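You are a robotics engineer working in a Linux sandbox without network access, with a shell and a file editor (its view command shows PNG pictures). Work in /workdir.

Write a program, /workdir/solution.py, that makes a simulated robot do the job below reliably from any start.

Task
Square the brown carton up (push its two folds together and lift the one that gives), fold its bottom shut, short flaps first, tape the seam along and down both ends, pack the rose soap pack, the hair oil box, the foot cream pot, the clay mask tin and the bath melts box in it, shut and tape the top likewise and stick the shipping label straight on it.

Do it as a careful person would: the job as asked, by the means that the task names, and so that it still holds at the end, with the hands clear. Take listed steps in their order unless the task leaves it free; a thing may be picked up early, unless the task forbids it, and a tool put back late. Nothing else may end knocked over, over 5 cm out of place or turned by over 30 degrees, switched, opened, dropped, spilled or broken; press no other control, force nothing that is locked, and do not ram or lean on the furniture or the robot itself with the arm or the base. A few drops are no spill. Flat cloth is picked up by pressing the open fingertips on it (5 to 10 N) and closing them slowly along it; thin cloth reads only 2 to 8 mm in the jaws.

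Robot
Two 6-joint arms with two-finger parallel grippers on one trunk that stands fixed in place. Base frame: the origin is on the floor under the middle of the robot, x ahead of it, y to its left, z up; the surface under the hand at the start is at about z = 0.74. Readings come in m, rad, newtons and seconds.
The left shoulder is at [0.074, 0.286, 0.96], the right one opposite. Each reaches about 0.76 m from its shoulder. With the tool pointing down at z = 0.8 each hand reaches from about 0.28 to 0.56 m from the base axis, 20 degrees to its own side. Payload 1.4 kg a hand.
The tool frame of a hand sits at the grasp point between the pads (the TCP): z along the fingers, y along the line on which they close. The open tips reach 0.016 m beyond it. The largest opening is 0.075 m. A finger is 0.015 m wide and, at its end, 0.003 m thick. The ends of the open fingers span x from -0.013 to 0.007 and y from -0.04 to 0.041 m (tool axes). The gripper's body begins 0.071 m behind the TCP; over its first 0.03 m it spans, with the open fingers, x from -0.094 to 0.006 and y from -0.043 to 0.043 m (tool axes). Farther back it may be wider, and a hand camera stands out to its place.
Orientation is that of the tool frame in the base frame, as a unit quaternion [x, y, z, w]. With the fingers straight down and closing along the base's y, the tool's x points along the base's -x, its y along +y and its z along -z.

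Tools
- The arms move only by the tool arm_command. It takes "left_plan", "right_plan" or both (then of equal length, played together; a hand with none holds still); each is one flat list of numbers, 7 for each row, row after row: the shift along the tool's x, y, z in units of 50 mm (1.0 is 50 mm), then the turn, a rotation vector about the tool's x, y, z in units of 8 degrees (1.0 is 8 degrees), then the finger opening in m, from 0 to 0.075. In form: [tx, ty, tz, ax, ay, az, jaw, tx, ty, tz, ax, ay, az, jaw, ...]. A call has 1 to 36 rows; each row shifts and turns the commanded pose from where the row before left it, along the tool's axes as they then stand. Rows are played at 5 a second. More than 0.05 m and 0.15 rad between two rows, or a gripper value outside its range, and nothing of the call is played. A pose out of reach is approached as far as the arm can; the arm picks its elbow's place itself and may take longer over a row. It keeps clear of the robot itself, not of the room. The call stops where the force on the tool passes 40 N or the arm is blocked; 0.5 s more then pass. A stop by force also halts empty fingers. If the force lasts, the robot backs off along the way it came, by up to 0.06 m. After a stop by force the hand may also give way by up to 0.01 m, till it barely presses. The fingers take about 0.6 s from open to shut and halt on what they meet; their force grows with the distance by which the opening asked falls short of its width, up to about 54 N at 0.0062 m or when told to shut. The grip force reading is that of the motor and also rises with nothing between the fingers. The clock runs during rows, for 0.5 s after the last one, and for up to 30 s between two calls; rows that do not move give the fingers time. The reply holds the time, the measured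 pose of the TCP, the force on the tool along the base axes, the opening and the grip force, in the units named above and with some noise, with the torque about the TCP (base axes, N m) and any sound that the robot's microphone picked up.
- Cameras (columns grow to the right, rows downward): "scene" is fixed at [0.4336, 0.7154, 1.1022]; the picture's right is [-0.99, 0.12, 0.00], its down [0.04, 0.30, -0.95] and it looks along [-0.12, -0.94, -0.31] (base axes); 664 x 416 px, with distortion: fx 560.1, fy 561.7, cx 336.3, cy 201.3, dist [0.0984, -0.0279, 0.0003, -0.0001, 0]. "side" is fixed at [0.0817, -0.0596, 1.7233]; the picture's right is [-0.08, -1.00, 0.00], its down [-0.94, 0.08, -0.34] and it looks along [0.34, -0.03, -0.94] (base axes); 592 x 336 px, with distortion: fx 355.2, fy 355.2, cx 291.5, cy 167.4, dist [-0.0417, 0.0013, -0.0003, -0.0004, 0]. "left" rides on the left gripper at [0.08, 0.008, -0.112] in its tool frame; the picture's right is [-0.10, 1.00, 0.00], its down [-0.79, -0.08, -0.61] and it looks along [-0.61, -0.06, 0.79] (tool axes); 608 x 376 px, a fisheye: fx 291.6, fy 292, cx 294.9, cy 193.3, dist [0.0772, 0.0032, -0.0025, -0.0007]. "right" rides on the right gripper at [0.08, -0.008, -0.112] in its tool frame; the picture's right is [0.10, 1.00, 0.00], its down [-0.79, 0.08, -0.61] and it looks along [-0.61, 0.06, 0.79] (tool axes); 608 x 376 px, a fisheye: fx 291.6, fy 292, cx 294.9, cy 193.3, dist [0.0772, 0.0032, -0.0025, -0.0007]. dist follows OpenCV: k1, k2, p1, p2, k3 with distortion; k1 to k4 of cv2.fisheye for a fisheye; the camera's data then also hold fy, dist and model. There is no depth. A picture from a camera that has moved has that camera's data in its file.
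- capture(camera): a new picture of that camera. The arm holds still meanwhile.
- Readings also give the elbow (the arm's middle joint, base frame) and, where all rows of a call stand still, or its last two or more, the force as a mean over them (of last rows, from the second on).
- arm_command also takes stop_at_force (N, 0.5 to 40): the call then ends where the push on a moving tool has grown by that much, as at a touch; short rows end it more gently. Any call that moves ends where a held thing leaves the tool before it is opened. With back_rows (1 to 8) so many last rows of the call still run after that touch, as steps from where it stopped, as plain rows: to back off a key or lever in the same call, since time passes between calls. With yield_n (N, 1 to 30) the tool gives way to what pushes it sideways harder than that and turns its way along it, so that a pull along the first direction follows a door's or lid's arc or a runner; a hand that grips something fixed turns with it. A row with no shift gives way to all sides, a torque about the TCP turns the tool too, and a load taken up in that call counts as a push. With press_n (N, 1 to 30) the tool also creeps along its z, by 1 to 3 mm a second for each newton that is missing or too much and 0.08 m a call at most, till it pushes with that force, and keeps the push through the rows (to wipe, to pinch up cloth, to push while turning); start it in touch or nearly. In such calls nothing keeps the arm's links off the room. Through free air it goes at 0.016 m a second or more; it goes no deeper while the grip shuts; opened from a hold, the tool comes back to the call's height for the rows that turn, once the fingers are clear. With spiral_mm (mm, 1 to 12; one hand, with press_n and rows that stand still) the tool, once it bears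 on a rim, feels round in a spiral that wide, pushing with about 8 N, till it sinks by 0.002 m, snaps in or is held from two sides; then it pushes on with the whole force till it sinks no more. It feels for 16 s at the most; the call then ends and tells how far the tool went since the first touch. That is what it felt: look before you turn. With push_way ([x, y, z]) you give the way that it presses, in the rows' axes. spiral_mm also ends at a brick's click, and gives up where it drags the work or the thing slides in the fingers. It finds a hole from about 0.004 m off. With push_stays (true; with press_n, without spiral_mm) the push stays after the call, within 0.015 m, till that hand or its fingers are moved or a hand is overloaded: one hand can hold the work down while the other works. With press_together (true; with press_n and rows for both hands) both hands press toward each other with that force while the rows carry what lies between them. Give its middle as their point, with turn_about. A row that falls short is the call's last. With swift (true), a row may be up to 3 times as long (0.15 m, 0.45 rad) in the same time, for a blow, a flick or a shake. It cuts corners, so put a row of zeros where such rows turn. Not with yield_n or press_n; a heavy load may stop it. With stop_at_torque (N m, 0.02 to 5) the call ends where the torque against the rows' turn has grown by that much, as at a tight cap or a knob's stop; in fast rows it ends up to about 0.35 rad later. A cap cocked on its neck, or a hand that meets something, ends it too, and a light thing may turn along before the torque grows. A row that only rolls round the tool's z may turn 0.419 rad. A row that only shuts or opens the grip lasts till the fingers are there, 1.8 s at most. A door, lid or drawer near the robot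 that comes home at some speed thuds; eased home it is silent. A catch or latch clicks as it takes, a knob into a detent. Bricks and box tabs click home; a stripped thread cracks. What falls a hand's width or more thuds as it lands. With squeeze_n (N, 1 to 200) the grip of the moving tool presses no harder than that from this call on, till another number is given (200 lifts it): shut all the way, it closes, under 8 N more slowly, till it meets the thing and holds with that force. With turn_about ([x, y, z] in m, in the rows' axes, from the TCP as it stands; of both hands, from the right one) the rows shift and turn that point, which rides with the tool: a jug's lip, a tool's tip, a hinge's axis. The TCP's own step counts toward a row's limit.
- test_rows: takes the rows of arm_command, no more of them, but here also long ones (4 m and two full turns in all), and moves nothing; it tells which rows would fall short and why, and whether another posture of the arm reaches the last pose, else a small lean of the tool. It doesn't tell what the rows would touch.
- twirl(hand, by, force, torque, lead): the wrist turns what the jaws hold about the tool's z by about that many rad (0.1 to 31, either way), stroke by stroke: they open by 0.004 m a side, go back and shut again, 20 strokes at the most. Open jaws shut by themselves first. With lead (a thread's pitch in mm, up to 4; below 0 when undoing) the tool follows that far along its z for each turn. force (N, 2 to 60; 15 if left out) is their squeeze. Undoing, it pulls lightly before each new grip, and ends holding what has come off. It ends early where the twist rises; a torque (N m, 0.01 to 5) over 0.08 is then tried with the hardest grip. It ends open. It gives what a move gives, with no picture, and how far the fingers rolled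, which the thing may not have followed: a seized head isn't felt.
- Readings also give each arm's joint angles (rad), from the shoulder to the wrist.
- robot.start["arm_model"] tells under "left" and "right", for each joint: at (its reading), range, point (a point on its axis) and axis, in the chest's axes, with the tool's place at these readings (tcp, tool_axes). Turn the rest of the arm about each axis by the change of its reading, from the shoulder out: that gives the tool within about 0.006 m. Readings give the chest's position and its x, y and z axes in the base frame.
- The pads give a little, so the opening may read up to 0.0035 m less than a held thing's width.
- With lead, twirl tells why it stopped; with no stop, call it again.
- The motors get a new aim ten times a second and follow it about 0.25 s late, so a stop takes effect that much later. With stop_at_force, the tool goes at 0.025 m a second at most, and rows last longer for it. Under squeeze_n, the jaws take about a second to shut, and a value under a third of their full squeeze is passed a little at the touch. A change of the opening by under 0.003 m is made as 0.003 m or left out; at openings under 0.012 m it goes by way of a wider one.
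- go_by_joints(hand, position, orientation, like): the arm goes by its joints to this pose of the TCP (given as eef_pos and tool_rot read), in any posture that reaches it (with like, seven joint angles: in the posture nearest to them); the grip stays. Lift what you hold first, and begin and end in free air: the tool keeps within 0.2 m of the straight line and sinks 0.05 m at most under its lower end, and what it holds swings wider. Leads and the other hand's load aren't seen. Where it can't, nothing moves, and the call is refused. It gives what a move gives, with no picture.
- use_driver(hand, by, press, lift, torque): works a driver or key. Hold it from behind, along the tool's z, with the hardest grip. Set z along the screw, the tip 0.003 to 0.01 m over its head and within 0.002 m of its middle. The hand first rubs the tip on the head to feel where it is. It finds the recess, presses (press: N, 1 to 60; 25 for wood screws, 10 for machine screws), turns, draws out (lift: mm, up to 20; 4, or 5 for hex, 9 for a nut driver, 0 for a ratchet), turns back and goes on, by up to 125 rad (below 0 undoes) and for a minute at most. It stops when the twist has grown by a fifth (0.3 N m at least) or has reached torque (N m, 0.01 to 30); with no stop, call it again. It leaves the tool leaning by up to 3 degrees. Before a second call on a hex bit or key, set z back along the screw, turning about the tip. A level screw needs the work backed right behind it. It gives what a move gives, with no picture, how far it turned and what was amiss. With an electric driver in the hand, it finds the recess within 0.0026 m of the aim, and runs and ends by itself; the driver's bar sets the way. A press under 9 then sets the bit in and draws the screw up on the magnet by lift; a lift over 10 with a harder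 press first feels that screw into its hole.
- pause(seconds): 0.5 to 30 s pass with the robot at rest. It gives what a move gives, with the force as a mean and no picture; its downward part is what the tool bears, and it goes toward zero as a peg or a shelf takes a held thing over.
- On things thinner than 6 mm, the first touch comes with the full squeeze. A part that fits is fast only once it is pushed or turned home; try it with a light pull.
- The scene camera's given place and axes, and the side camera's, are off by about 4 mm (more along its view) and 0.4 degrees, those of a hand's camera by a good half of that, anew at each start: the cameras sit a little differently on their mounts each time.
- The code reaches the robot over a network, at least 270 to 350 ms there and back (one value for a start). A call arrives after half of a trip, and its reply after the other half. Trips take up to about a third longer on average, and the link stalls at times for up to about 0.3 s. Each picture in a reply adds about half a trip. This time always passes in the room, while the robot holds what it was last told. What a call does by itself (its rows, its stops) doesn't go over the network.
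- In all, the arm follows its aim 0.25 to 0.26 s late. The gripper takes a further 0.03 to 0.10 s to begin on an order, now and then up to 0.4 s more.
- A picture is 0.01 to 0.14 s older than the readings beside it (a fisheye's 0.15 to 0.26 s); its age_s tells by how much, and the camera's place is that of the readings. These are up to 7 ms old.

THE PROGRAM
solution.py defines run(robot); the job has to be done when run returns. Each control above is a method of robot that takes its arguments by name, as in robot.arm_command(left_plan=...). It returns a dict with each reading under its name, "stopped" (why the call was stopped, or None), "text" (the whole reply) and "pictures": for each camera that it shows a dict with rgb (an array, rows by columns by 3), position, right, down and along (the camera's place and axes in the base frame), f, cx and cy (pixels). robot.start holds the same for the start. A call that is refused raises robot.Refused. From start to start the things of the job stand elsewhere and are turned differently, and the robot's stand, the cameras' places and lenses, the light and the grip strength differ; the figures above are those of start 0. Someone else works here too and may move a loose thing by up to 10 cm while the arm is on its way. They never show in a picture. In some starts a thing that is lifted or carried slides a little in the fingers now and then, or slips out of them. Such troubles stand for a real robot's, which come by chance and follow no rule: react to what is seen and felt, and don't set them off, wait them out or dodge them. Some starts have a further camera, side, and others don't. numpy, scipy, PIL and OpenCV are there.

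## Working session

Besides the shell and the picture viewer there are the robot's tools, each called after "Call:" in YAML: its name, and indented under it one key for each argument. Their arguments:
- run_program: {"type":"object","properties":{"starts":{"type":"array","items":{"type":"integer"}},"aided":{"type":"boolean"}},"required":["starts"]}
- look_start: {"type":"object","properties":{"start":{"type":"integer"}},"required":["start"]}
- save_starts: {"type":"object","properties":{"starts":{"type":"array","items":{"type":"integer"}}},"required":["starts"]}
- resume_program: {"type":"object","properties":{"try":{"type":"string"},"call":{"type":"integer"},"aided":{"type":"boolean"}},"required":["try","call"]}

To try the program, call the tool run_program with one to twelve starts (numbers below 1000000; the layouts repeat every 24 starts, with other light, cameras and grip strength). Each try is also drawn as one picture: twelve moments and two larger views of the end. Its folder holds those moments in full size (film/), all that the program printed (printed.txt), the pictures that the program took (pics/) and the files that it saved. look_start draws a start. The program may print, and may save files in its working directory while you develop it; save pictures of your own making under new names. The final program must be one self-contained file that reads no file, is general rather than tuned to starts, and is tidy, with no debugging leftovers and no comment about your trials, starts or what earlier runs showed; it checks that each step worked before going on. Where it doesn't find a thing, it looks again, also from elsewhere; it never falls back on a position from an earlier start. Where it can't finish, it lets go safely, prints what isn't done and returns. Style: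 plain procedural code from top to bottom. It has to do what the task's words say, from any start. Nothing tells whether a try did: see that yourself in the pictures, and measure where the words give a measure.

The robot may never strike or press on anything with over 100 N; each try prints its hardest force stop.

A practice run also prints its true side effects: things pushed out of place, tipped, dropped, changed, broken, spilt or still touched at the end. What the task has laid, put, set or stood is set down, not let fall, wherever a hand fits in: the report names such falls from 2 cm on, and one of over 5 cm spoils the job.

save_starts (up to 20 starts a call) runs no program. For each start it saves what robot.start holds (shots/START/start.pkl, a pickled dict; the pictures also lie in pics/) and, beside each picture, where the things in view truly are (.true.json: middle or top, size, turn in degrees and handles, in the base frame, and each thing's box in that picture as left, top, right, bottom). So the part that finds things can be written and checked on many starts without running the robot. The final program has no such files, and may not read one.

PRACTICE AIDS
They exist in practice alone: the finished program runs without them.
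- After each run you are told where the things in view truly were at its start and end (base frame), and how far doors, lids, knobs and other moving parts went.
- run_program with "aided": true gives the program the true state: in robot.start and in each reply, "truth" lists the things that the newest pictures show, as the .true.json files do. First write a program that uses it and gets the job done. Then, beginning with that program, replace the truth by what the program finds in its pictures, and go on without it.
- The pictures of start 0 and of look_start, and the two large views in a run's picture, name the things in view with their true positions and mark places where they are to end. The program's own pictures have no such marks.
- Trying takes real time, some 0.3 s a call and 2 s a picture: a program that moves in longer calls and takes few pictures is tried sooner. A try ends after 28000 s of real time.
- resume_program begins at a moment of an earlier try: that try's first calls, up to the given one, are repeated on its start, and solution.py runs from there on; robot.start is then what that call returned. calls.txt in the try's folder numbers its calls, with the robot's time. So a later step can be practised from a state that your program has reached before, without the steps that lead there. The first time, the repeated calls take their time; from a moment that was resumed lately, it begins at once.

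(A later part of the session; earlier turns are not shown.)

```bash
cd /workdir; cat src/p4_vision.py src/p5_fit.py src/p6_things.py src/p7_survey.py
```

```text
# ------------------------------------------------------------------ pictures

def given_frame(shot):
    R = np.array([shot["right"], shot["down"], shot["along"]], float).T
    return frame(shot["position"], Rotation.from_matrix(R).as_matrix())


def camera_frame(pic, fault):
    """Where a camera truly was, given the faults of its arm or of its stand."""
    if pic["name"] in HANDS:
        tool = true_chain(pic["name"], pic["q"], fault)[0]
        return tool @ S["mount"][pic["name"]] @ nudge(fault[12:18])
    return pic["given"] @ nudge(fault)


def project(pic, points, T=None):
    T = pic["T"] if T is None else T
    seen = (points - T[:3, 3]) @ T[:3, :3]
    k = pic["dist"]
    if pic["model"] == "fisheye":
        r = np.hypot(seen[..., 0], seen[..., 1]) + 1e-12
        t = np.arctan2(r, seen[..., 2])
        scale = t * np.polyval([*k[::-1], 1], np.minimum(t * t, 2.5)) / r
        x, y = seen[..., 0] * scale, seen[..., 1] * scale
    else:
        depth = np.maximum(seen[..., 2], 1e-3)
        a, b = seen[..., 0] / depth, seen[..., 1] / depth
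        r2 = np.minimum(a * a + b * b, 1.5)
        scale = np.polyval([k[4], k[1], k[0], 1], r2)
        x = a * scale + 2 * k[2] * a * b + k[3] * (r2 + 2 * a * a)
        y = b * scale + 2 * k[3] * a * b + k[2] * (r2 + 2 * b * b)
    return np.stack([pic["f"] * x + pic["cx"], pic["fy"] * y + pic["cy"]], -1)


def sight_lines(pic, pixels):
    """Directions through pixels, in the camera's axes."""
    K = np.array([[pic["f"], 0, pic["cx"]], [0, pic["fy"], pic["cy"]], [0, 0, 1]])
    lens = cv2.fisheye if pic["model"] == "fisheye" else cv2
    plain = lens.undistortPoints(np.reshape(pixels, (-1, 1, 2)).astype(float), K, pic["dist"])
    return unit(np.c_[plain[:, 0], np.ones(len(plain))])


def develop(pic):
    """Place the camera by the present calibration, and blot out the robot."""
    name = pic["name"]
    pic["T"] = camera_frame(pic, S["fault"][name])
    pic["eye"] = pic["T"][:3, 3]
    pic["free"] = np.ones(pic["rgb"].shape[:2], np.uint8)
    for hand, (q, opening) in pic["arms"].items():
        balls = arm_balls(hand, q, opening, with_load=False)
        balls = balls if pic["held"][hand] is None else np.vstack(
            [balls, put(true_chain(hand, q)[0], pic["held"][hand])])
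        balls[:, 3] += 0.002 if hand == name else 0.007
        rays = balls[:, :3] - pic["eye"]
        balls = balls[unit(rays) @ pic["T"][:3, 2] > 0.2]
        rays = balls[:, :3] - pic["eye"]
        across = unit(np.cross(rays, pic["T"][:3, 1]))
        rim = sum(wave(np.arange(0, 360, 30))[:, None] * side[:, None]
                  for wave, side in ((cos, across), (sin, unit(np.cross(rays, across)))))
        outlines = project(pic, balls[:, None, :3] + 1.05 * balls[:, None, 3:] * rim)
        for outline in outlines[np.linalg.norm(rays, axis=1) > 1.5 * balls[:, 3]]:
            cv2.fillConvexPoly(pic["free"], outline.clip(-9999, 9999).astype(np.int32), 0)
    logs = np.log(cv2.GaussianBlur(pic["rgb"].astype(np.float32), (0, 0), 0.7) + 8)
    pic["tone"] = logs @ np.float32([[1 / 3, 1, 0], [1 / 3, -1, 1], [1 / 3, 0, -1]])
    return pic


def snap(name):
    """A new picture. Its tone holds brightness, redness and yellowness as logarithms."""
    shot = S["robot"].capture(camera=name)["pictures"][name]
    pic = {key: shot[key] for key in ("rgb", "f", "cx", "cy")}
    pic.update(name=name, given=given_frame(shot), fy=shot.get("fy", shot["f"]),
               model=shot.get("model"), dist=np.array(shot.get("dist", np.zeros(5)), float),
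               arms={hand: (joints(hand), width(hand)) for hand in HANDS},
               held=dict(S["held"]))
    if name in HANDS:
        pic["q"] = solve_arm(name, pic["given"] @ inverse(S["mount"][name]))[0]
    #D keep_pic(pic)
    return develop(pic)


def fixed_cameras():
    return [name for name in S["fault"] if name not in HANDS]


# ------------------------------------------------- fitting shapes to pictures

def prism(corners):
    """Face normals, edges and the two faces at each edge of a unit prism."""
    n = len(corners)
    ring = np.c_[corners, np.zeros(n)]
    middles = (ring + np.roll(ring, -1, 0)) / 2
    normals = np.vstack([middles / (middles ** 2).sum(1)[:, None], Z, -Z])
    edges, faces = [], []
    for k in range(n):
        a, b = ring[k], ring[(k + 1) % n]
        edges += [(a + Z, b + Z), (a - Z, b - Z), (a - Z, a + Z)]
        faces += [(k, n), (k, n + 1), (k, (k - 1) % n)]
    return normals, np.array(edges), np.array(faces)


PRISMS = {False: prism(np.array([[1, 1], [-1, 1], [-1, -1], [1, -1]])),
          True: prism(1.005 * np.c_[cos(np.arange(20) * 18), sin(np.arange(20) * 18)])}


def crosses(eye, ends, shape):
    """Which of the lines from the eye to the ends pass through a block."""
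    T, half, is_round = shape
    normals = PRISMS[is_round][0] / np.maximum(half - 0.0005, 0.0002) @ T[:3, :3].T
    rate = (ends - eye) @ normals.T + 1e-12
    t = (1 - normals @ (eye - T[:3, 3])) / rate
    enter, leave = np.where(rate < 0, t, 0).max(1), np.where(rate > 0, t, 1).min(1)
    return enter < leave


def in_view(pic, points):
    """Pixels of points, and whether they are in the picture and not behind the robot."""
    pixels = project(pic, points)
    column, row = np.moveaxis(np.round(pixels).astype(int), -1, 0)
    rows, columns = pic["free"].shape
    inside = (column > 2) & (column < columns - 3) & (row > 2) & (row < rows - 3)
    inside &= unit(points - pic["eye"]) @ pic["T"][:3, 2] > (0.4 if pic["name"] in HANDS else 0.7)
    column, row = column * inside, row * inside
    return (row, column), inside & (pic["free"][row, column] > 0)


def edge_marks(pic, blocks, cover):
    """Marks along the edges that should show: their block, place on it and direction."""
    marks = []
    for k, (T, half, is_round) in enumerate(blocks):
        normals, edges, faces = PRISMS[is_round]
        eye = apply(inverse(T), pic["eye"])
        facing = (normals @ (eye / half) > 1)[faces].sum(1)
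        sharp = (half.min() > 0.005) & ~(is_round & (faces[:, 1] < len(normals) - 2))
        spacing = max(0.007, 9 * np.linalg.norm(eye) / pic["f"])
        for a, b in edges[(facing == 1) | (facing == 2) & sharp] * half:
            length = np.linalg.norm(b - a)
            n = int(length / spacing + 0.5) or int(is_round and length > 0.003)
            marks += [[k, *(a + (b - a) * (i + 0.5) / n), *(b - a) / length] for i in range(n)]
    marks = np.array(marks).reshape(-1, 7)
    points = mark_points(blocks, marks)
    rays = unit(points - pic["eye"])
    keep = in_view(pic, points)[1]
    for k, shape in enumerate(blocks):
        keep &= (marks[:, 0] == k) | ~crosses(pic["eye"], points + 0.02 * rays, shape)
    for shape in cover:
        keep &= ~crosses(pic["eye"], points - 0.002 * rays, shape)
    return marks[keep]


def mark_points(blocks, marks, along=0.0):
    T = np.array([shape[0] for shape in blocks])[marks[:, 0].astype(int)]
    return np.einsum("nij,nj->ni", T[:, :3, :3], marks[:, 1:4] + along * marks[:, 4:]) + T[:, :3, 3]


def find_edges(pic, blocks, marks, reach):
    """For each mark the best edge within reach pixels: its pixel, normal and weight."""
    at = project(pic, mark_points(blocks, marks))
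    along = unit(project(pic, mark_points(blocks, marks, 0.001)) - at)
    normal = along[:, ::-1] * [1, -1]
    offsets = np.arange(-reach - 1.5, reach + 1.6, 0.5)
    spots = (at[:, None, None] + offsets[:, None, None] * normal[:, None, None]
             + np.arange(-2, 3)[:, None] * along[:, None, None])
    maps = np.float32(spots.reshape(len(at), -1, 2))
    tone = cv2.remap(pic["tone"], maps, None, cv2.INTER_LINEAR).reshape(len(at), -1, 5, 3).mean(2)
    free = cv2.remap(pic["free"], maps, None, cv2.INTER_NEAREST).reshape(len(at), -1, 5).min(2)
    change = np.linalg.norm((tone[:, 4:] - tone[:, :-4]) * [0.5, 2.2, 1.3], axis=2)
    change *= free[:, 4:] * free[:, :-4]
    before, here, after = change[:, :-2], change[:, 1:-1], change[:, 2:]
    offsets = offsets[3:-3]
    score = (np.minimum(here, 0.3) ** 0.7 * (here >= before) * (here > after)
             * np.exp(-0.85 * (offsets / reach) ** 2))
    best = np.arange(len(at)), score.argmax(1)
    fine = 0.25 * (after - before)[best] / np.maximum((2 * here - after - before)[best], 1e-6)
    weight = np.clip((here[best] - 0.03) / 0.08, 0, 1) * (score[best] > 0)
    return at + normal * (offsets[best[1]] + np.clip(fine, -1, 1))[:, None], normal, weight


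def robust_step(misses, v, prior, spread, weights, scale):
    """One Gauss-Newton step that pays little heed to misses well over scale."""
    now = misses(v)
    slopes = np.array([(misses(v + d) - now) * 1000 for d in np.diag(spread) / 1000]).T
    step = np.zeros(len(v))
    for _ in range(6):
        w = weights / (1 + ((now + slopes @ step) / scale) ** 2) / (2.5 * scale) ** 2
        normal = slopes.T @ (slopes * w[:, None]) + np.eye(len(v))
        step = -np.linalg.solve(normal, slopes.T @ (now * w) + (v - prior) / spread)
    return v + step * spread, now + slopes @ step, spread * np.diag(np.linalg.inv(normal)) ** 0.5


def sightings(pics, blocks, cover, reach):
    """The edges near a shape's own. In close views, millimetres stand in for pixels."""
    found = []
    for k, pic in enumerate(pics):
        marks = edge_marks(pic, blocks, cover)
        if len(marks):
            away = np.median(np.linalg.norm(mark_points(blocks, marks) - pic["eye"], axis=1))
            zoom = np.clip(pic["f"] / away / 1000, 1, 2.5)
            pixels, normals, weights = find_edges(pic, blocks, marks, reach * zoom)
            found.append((k, marks, pixels, normals / zoom, weights))
    return found


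def edge_misses(pics, frames, blocks, found):
    return np.concatenate([
        ((project(pics[k], mark_points(blocks, marks), frames[k]) - pixels) * normals).sum(1)
        for k, marks, pixels, normals, _ in found])


def fit(pics, shape, guess, spread, cover=(), reaches=(8, 5, 3, 2.5)):
    """Fit shape(*values) to the edges. Gives the values, the share of edges met and the doubt."""
    v, spread = np.array(guess, float), np.array(spread, float)
    frames = [pic["T"] for pic in pics]
    for reach in reaches:
        found = sightings(pics, shape(*v), cover, reach)
        if not found:
            return v, 0.0, spread
        weights = np.concatenate([each[-1] for each in found])
        v, left, doubt = robust_step(lambda w: edge_misses(pics, frames, shape(*w), found),
                                     v, np.array(guess), spread, weights, 0.3 * reach)
    return v, (weights * (np.abs(left) < 1.4)).sum() / (len(weights) + 10), doubt


def balance(pics):
    """Take each camera's white from the bare table, which is less red than the carton on it."""
    spots = grid(np.arange(0.3, 0.64, 0.01), np.arange(-0.6, 0.15, 0.01), [TABLE])
    for name in {pic["name"] for pic in pics}:
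        tones = np.vstack([pic["tone"][row[seen], column[seen]] for pic in pics
                           for (row, column), seen in [in_view(pic, spots)] if pic["name"] == name])
        reds = np.arange(-0.3, 0.5, 0.005)[:, None]
        wood, carton = (np.abs(tones[:, 1] - reds - more) < 0.025 for more in (0, 0.115))
        tones = tones[wood[np.argmax(wood.sum(1) * carton.sum(1))]]
        S["white"][name] = np.median(tones[tones[:, 0] > np.percentile(tones[:, 0], 40)], 0)


def likeness(pic, colours):
    """How much each pixel is like one of some colours (mean tone, spread)."""
    tone = pic["tone"] - np.float32(S["white"][pic["name"]])
    return np.max([np.exp(-0.5 * (((tone - np.float32(mean)) / np.float32(spread)) ** 2).sum(2))
                   for mean, spread in colours], 0)


def filling(blocks, n=4):
    """Points that fill some blocks."""
    points = []
    for T, half, is_round in blocks:
        cube = grid(*[np.linspace(-0.85, 0.85, n) if size > 0.006 else [0] for size in half])
        if is_round:
            cube = cube[np.hypot(cube[:, 0], cube[:, 1]) < 0.95]
        points.append(apply(T, cube * half))
    return np.vstack(points)


def colour_scores(pics, maps, points):
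    """For each set of points (sets, points, 3), how well it lies on its colour."""
    total, count = 0.0, 0.15 * points.shape[1]
    for pic, like in zip(pics, maps):
        pixels, seen = in_view(pic, points)
        total, count = total + (like[pixels] * seen).sum(1), count + seen.sum(1)
    return total / count


def search(pics, parts, places, steps, count=1):
    """The level places (x, y, yaw) at which parts (points, colours, weight) show best."""
    maps = [[likeness(pic, colours) for pic in pics] for _, colours, _ in parts]

    def scores_of(some):
        frames = flat(*some.T)
        return np.prod([(colour_scores(pics, like, apply(frames, points)) + 0.01) ** weight
                        for (points, _, weight), like in zip(parts, maps)], 0)

    places = np.array(places, float)
    scores, found = scores_of(places), []
    while len(found) < count and scores.max() > -1:
        best = places[scores.argmax()]
        scores[np.linalg.norm((places - best) * [1, 1, 0.001], axis=1) < 0.07] = -1
        for part in (0.5, 0.25, 0.125):
            near = best + part * grid(*[(-d, 0, d) if d else (0,) for d in steps])
            values = scores_of(near)
            best = near[values.argmax()]
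        found.append((best, values.max()))
    return found


# ------------------------------------------------------ the things of the job

# Colours are lists of (tone over that of the table, spread).
CARD = [((-0.4, 0.125, 0.155), (0.7, 0.055, 0.11))]
WOOD = [((-0.1, 0, 0.02), (0.45, 0.05, 0.08))]
TEAL = [((-0.6, -0.62, -0.14), (0.6, 0.2, 0.1))]
TAPE = [((-0.5, 0.25, 0.4), (0.6, 0.1, 0.16))]
PAPER = [((0.28, -0.07, -0.16), (0.5, 0.06, 0.09))]
SLATE = [((-1.2, -0.11, -0.2), (0.4, 0.07, 0.1))]
# Size, whether round, and colours.
GOODS = {
    "rose soap pack": ((0.078, 0.05, 0.028), False, [((0.1, 0.07, -0.17), (0.6, 0.06, 0.07)),
                                                     ((-0.7, 0.45, -0.25), (0.6, 0.2, 0.12))]),
    "hair oil box": ((0.092, 0.034, 0.034), False, [((-0.15, 0.07, 0.45), (0.7, 0.09, 0.16)),
                                                    ((-1.25, 0.23, 0.21), (0.35, 0.06, 0.09))]),
    "foot cream pot": ((0.05, 0.05, 0.038), True, [((0.3, -0.07, -0.18), (0.4, 0.06, 0.09))]),
    "clay mask tin": ((0.054, 0.054, 0.028), True, [((-0.5, -0.39, 0.08), (0.6, 0.12, 0.13))]),
    "bath melts box": ((0.056, 0.046, 0.036), False, [((-0.4, -0.22, -0.39), (0.8, 0.07, 0.11))])}
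GUN_HEIGHT = TABLE + 0.03


def lying_frame(x, y, yaw, shear):
    """The middle of a carton whose near wall lies on the table at (x, y)."""
    middle = HALF_WIDTH * np.array([cos(shear), 0, sin(shear)]) + BOARD * Z
    return flat(x, y, yaw, TABLE) @ frame(middle, turn(X, 90))


def flat_carton(x, y, yaw):
    """Two layers of board, each of a short and a long panel with their flaps."""
    blocks = []
    for start, end, low, slope in ((-0.105, 0.105, 0, 0), (0.105, 0.255, 0, 2),
                                   (-0.105, 0.045, 0.004, 2), (0.045, 0.255, 0.009, 0)):
        panel = flat(x, y, yaw, TABLE) @ frame([start, 0, low], turn(Y, -slope))
        reach = HALF_HEIGHT + FLAP - 0.002 * slope
        blocks.append(block((0, end - start), (-reach, reach), (0, BOARD), panel))
    return blocks


def good_blocks(name, x, y, yaw, z=TABLE):
    (length, across, height), is_round, _ = GOODS[name]
    return [block((-length / 2, length / 2), (-across / 2, across / 2), (0, height),
                  flat(x, y, yaw, z), is_round)]


def feeder_blocks(x, y, yaw):
    """The label at (x, y), with its length along the heading, and the feeder under it."""
    T = flat(x, y, yaw, TABLE)
    return [block((-0.057, 0.057), (-0.038, 0.038), (0.0748, 0.0754), T),
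            block((-0.022, 0.085), (-0.06, 0.06), (0, 0.074), T)]


def gun_blocks(x, y, yaw):
    """Roll, handle and roller of the tape gun that lies with its roller at (x, y)."""
    T = flat(x, y, yaw, GUN_HEIGHT)
    return [block((-0.157, -0.049), (0.006, 0.114), (-0.024, 0.024), T, True),
            block((-0.29, -0.163), (0.0205, 0.0425), (-0.016, 0.018), T),
            block((-0.012, 0.012), (-0.012, 0.012), (-0.024, 0.024), T, True)]


def card_blocks(x, y, yaw):
    """The instruction card that leans at the back of the table, and the room behind it."""
    T = flat(x, y, yaw, TABLE)
    return [block((0, 0.003), (-0.21, 0.21), (0, 0.3), T @ frame(R=turn(Y, 27))),
            block((0.03, 0.3), (-0.21, 0.21), (0, 0.04), T)]


def ring(x, y, z, along, across, n=10):
    angles = np.arange(n) * 360 / n
    return np.c_[x + along * cos(angles), y + across * sin(angles), np.full(n, z)]


def look_of(name):
    """A thing's shape, its coloured parts, and the headings (from, to, step) it may have."""
    if name == "carton":
        return flat_carton, [(filling(flat_carton(0, 0, 0)[2:]), CARD, 1)], (-130, -45, 12)
    if name == "card":
        before = np.vstack([grid([-0.02], np.linspace(-0.2, 0.2, 7), [TABLE]),
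                            grid([0, 0.03], [-0.24, 0.24], [TABLE])])
        return (lambda x, y, yaw: card_blocks(x, y, yaw)[:1],
                [(filling(card_blocks(0, 0, 0)[:1], 5), PAPER, 0.7), (before, WOOD, 0.3)],
                (-30, 31, 10))
    if name == "gun":
        top = GUN_HEIGHT + 0.024
        return gun_blocks, [(filling(gun_blocks(0, 0, 0)[1:2], 3), TEAL, 0.4),
                            (ring(-0.103, 0.06, top, 0.022, 0.022, 6), TEAL, 0.3),
                            (ring(-0.103, 0.06, top, 0.046, 0.046), TAPE, 0.3)], (-50, 70, 10)
    if name == "label":
        label, feeder = feeder_blocks(0, 0, 0)
        return (lambda x, y, yaw: feeder_blocks(x, y, yaw)[:1],
                [(filling([label]), PAPER, 0.5), (filling([feeder], 3), SLATE + PAPER, 0.3),
                 (ring(0.03, 0, TABLE + 0.02, 0.05, 0.05), SLATE, 0.2)], (-60, 70, 15))
    (length, across, height), is_round, colours = GOODS[name]
    around = ring(0, 0, TABLE, 0.6 * length + 0.025, 0.6 * across + 0.025)
    return (lambda x, y, yaw: good_blocks(name, x, y, yaw),
            [(filling(good_blocks(name, 0, 0, 0), 3), colours, 0.65), (around, WOOD, 0.35)],
            (0, 1, 0) if is_round else (0, 180, 30))


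def locate(name, pics, xs, ys, count=3):
    """The best place of a thing within ranges of x and y, and how well it fits there."""
    shape, parts, (first, last, step) = look_of(name)
    cover = [b for other, some in S["things"].items() if other != name for b in some]
    pitch = 0.02 if name in GOODS else 0.03
    places = grid(np.arange(*xs, pitch), np.arange(*ys, pitch), np.arange(first, last, step or 1))
    middle = np.mean([T[:3, 3] for T, _, _ in shape(0, 0, 0)], 0)
    taken = block_gap(put(flat(*places.T), np.array([[*middle, 0.015]])), cover) < 0
    places, best = places[~taken | taken.all()], (-1.0, None)
    starts = search(pics, parts, places, (pitch, pitch, step), count)
    if last == 180:
        (x, y, yaw), colour = starts[0]
        starts += [((x + along * cos(yaw), y + along * sin(yaw), yaw + more), colour)
                   for along, more in ((0, -22), (0, 22), (0, 90), (0.012, 0), (-0.012, 0))]
    for place, colour in starts:
        place, share, _ = fit(pics, shape, place, (0.015, 0.015, step or 0.01), cover,
                              (12, 8, 5, 3, 2.5))
        best = max(best, (min(colour, 0.4) * 2.5 * share, place), key=lambda each: each[0])
    return best[1], best[0]


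def table_edge(pics):
    """How far ahead the table begins."""
    xs = np.arange(0.1, 0.5, 0.004)
    lines = grid(xs, np.arange(-0.5, 0.15, 0.02), [TABLE]).reshape(len(xs), -1, 3)
    wood = colour_scores(pics, [likeness(pic, WOOD) for pic in pics], lines)
    return xs[np.argmax(wood[4:] - wood[:-4] + 0.5 * wood[4:] - xs[:-4] - wood[:-4]) + 2]


def table_side(pics):
    """How far to the right the table reaches beyond the tape gun."""
    x, y, _ = S["places"]["gun"]
    ys = y - np.arange(0, 0.24, 0.004)
    lines = grid(ys, x + np.arange(-0.2, 0.3, 0.02), [TABLE])[:, [1, 0, 2]].reshape(len(ys), -1, 3)
    wood = colour_scores(pics, [likeness(pic, WOOD) for pic in pics], lines)
    return ys[np.argmax(wood[:-4] - wood[4:]) + 2]


def remember(name, place):
    whole = {"label": feeder_blocks, "card": card_blocks}.get(name, look_of(name)[0])
    S["places"][name], S["things"][name] = place, whole(*place)


# ------------------------------------------------------- survey and calibration

# Postures (degrees) that look at the table and show up the faults of each joint.
SURVEY = {
    "left": [[8, 30, 129, 73, 19, 45], [0, 26, 158, -77, 16, 68], [15, 44, 123, -71, 28, -98],
             [13, 57, 48, 72, 32, -81], [36, 37, 74, 50, 52, 56], [62, 46, 65, 75, 120, 67],
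             [74, 47, 71, 79, 132, -79], [68, 49, 65, 60, 140, -106],
             [52, -27, 164, -36, 130, -38], [42, -27, 149, -21, 77, 111]],
    "right": [[-8, -28, 138, 64, 95, 54], [-22, -8, 168, -26, 32, 57], [-20, 11, 166, -54, 29, -104],
              [-22, -19, 125, 14, 49, -93], [-17, 54, 44, 79, 86, -75], [-3, 58, 47, 79, 46, 58],
              [54, 40, 97, 68, 151, 39], [71, 37, 102, -5, 168, 108], [68, 31, 114, 77, 145, -96],
              [20, 0, 110, 50, 95, 0]]}


def survey_pictures():
    S["things"] = {"unseen": [block((0.15, 0.9), (-0.8, 0.8), (TABLE, 0.83))],
                   "card": card_blocks(0.53, -0.4, 0) + card_blocks(0.53, 0, 0)}
    for hand in HANDS:
        park(hand)
    pics = [snap(name) for name in fixed_cameras()]
    for hand in HANDS:
        for q in np.radians(SURVEY[hand]):
            travel(hand, true_chain(hand, q)[0], exact=False)
            pics.append(snap(hand))
        park(hand)
    return pics


# An arm's faults: joint offsets, footing, camera mount, sag and play of the joints.
USUAL_FAULT = np.r_[0, 0.25, 0, 0, 0, 0, 0.001, 0, 0, 0, -0.85, 0, 0.001, 0, 0.001, 0, 0, 0,
                    0.037, 0.043, 0.37, 0.7, 0.1, 0.04, 0, 0.11, 0.08, 0.05]
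FAULT_SPREAD = np.r_[0.5, 0.4, 0.4, 3, 2, 2, [0.0012] * 3, 0.1, 0.4, 0.01, 0.0015, 0.0015,
                     0.0025, [0.2] * 3, 0.01, 0.03, 0.07, 0.2, 0.4, [0.06] * 5]
STAND_SPREAD = np.r_[[0.005] * 3, [0.4] * 3]


def matched_features(pics):
    """Pairs of sight lines (picture, picture, line, line) to the same spot of the room."""
    sift = cv2.SIFT_create(contrastThreshold=0.02)
    features = {}
    for k, pic in enumerate(pics):
        if pic["name"] in HANDS:
            grey = cv2.resize(cv2.cvtColor(pic["rgb"], cv2.COLOR_RGB2GRAY), None,
                              fx=1.5, fy=1.5, interpolation=cv2.INTER_CUBIC)
            free = cv2.resize(cv2.erode(pic["free"], np.ones((7, 7))), grey.shape[::-1])
            spots, looks = sift.detectAndCompute(grey, free)
            if len(spots) > 5:
                pixels = (np.array([spot.pt for spot in spots]) + 0.25) / 1.5 - 0.5
                features[k] = sight_lines(pic, pixels), np.sqrt(looks / looks.sum(1)[:, None])
    pairs = []
    for i, j in itertools.combinations(features, 2):
        unlike = 1 - features[i][1] @ features[j][1].T
        best, ranked = unlike.argmin(1), np.sort(unlike, 1)
        good = (ranked[:, 0] < 0.55 * ranked[:, 1]) & (unlike.argmin(0)[best] == range(len(best)))
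        a, b = features[i][0][good], features[j][0][best[good]]
        A, B = pics[i]["T"], pics[j]["T"]
        skew = np.cross(a @ A[:3, :3].T, b @ B[:3, :3].T) @ unit(B[:3, 3] - A[:3, 3])
        pairs += [(i, j, *a[k], *b[k]) for k in np.flatnonzero(np.abs(skew) < 0.15)[:40]]
    return np.array(pairs)


def pair_misses(frames, pairs):
    """By how many pixels the two sight lines of each pair pass each other."""
    A, B = frames[pairs[:, 0].astype(int)], frames[pairs[:, 1].astype(int)]
    a = np.einsum("nij,nj->ni", A[:, :3, :3], pairs[:, 2:5])
    b = np.einsum("nij,nj->ni", B[:, :3, :3], pairs[:, 5:8])
    base = unit(B[:, :3, 3] - A[:, :3, 3])
    norm = np.sqrt(2.001 - (a * base).sum(1) ** 2 - (b * base).sum(1) ** 2)
    return 290 * (np.cross(a, b) * base).sum(1) / norm


def calibrate(pics, pairs, things, reaches):
    """Fit the faults of arms and cameras, and the places of things {name: shape}."""
    cameras = [*HANDS, *fixed_cameras()]
    spreads = [FAULT_SPREAD if name in HANDS else STAND_SPREAD for name in cameras]
    spreads += [[0.02, 0.02, 5]] * len(things)
    cuts = np.cumsum([len(each) for each in spreads])[:-1]
    spread = np.concatenate(spreads)
    v = np.concatenate([S["fault"][name] for name in cameras]
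                       + [S["places"][name] for name in things])
    prior = np.r_[USUAL_FAULT, USUAL_FAULT, 0 * v[56:cuts[len(cameras) - 1] if things else None],
                  v[len(v) - 3 * len(things):]]
    groups = {name: [k for k, pic in enumerate(pics) if pic["name"] == name] for name in cameras}

    def unpack(w):
        values = dict(zip([*cameras, *things], np.split(w, cuts)))
        frames = np.zeros((len(pics), 4, 4))
        for name, group in groups.items():
            every = {key: np.array([pics[k].get(key) for k in group]) for key in ("q", "given")}
            frames[group] = camera_frame(dict(every, name=name), values[name])
        return values, frames, [b for name in things for b in things[name](*values[name])]

    def misses(w):
        _, frames, blocks = unpack(w)
        edges = edge_misses(pics, frames, blocks, found) if found else []
        return np.r_[pair_misses(frames, pairs), edges]

    for reach in reaches:
        found = sightings(pics, unpack(v)[2], (), reach) if things else []
        weights = np.concatenate([np.ones(len(pairs))] + [0.5 * each[-1] for each in found])
        v, left, _ = robust_step(misses, v, prior, spread, weights, 0.3 * reach)
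        values, frames, _ = unpack(v)
        for pic, T in zip(pics, frames):
            pic["T"], pic["eye"] = T, T[:3, 3]
        #D log("calibrate", reach, len(pairs), len(left) - len(pairs), np.median(np.abs(left[:len(pairs)])).round(2), np.median(np.abs(left[len(pairs):])).round(2) if found else "")
    S["fault"].update({name: values[name] for name in cameras})
    S["places"].update({name: values[name] for name in things})
    for pic in pics:
        develop(pic)
    return np.mean(np.abs(left) < 1.5)


def find(name, pics, xs, ys, needed):
    """Find a thing within ranges, if need be with pictures of its likeliest place and of others."""
    for attempt in range(4):
        place, quality = locate(name, pics, xs, ys)
        #D log("found", name, place, "%.2f" % quality, compare_thing(name, place))
        if quality > needed * (1 - 0.15 * attempt):
            return remember(name, place)
        spot = (np.mean(xs), ys[attempt - 1] * 0.5 + np.mean(ys) * 0.5) if attempt % 3 else place[:2]
        pics += other_views(np.r_[spot, TABLE], 0.24)
    raise Failed("the %s is not seen" % name)


def survey():
    """Calibrate arms and cameras on the room, and find all things of the job."""
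    pics = survey_pictures()
    S["things"] = {}
    pairs = matched_features(pics)
    calibrate(pics, pairs, {}, (50, 25, 12, 6, 4))
    balance(pics)
    find("carton", pics, (0.22, 0.65), (-0.42, 0.1), 0.15)
    calibrate(pics, pairs, {"carton": flat_carton}, (16, 10, 6, 4, 3))
    S["lower"] = (0, 0, 0, 0)
    expect(flat_carton, *S["places"]["carton"])
    S["edge"] = edge = table_edge(pics)
    with contextlib.suppress(Failed):
        find("card", pics, (edge + 0.25, edge + 0.6), (-0.5, 0.15), 0.15)
    for hand, spot in (("left", (edge + 0.14, 0.1)), ("left", (edge + 0.26, -0.02)), ("right", (edge + 0.33, -0.2))):
        pics += other_views(np.r_[spot, TABLE], 0.22, [hand])
    find("gun", pics, (edge + 0.2, edge + 0.55), (-0.8, -0.2), 0.4)
    S["room"] = [block((-0.5, 1.2), (-1.2, table_side(pics) - 0.015), (0, 1.05))]
    for name in ("label", *GOODS):
        find(name, pics, (edge, edge + 0.5), (-0.35, 0.45), 0.4)
```

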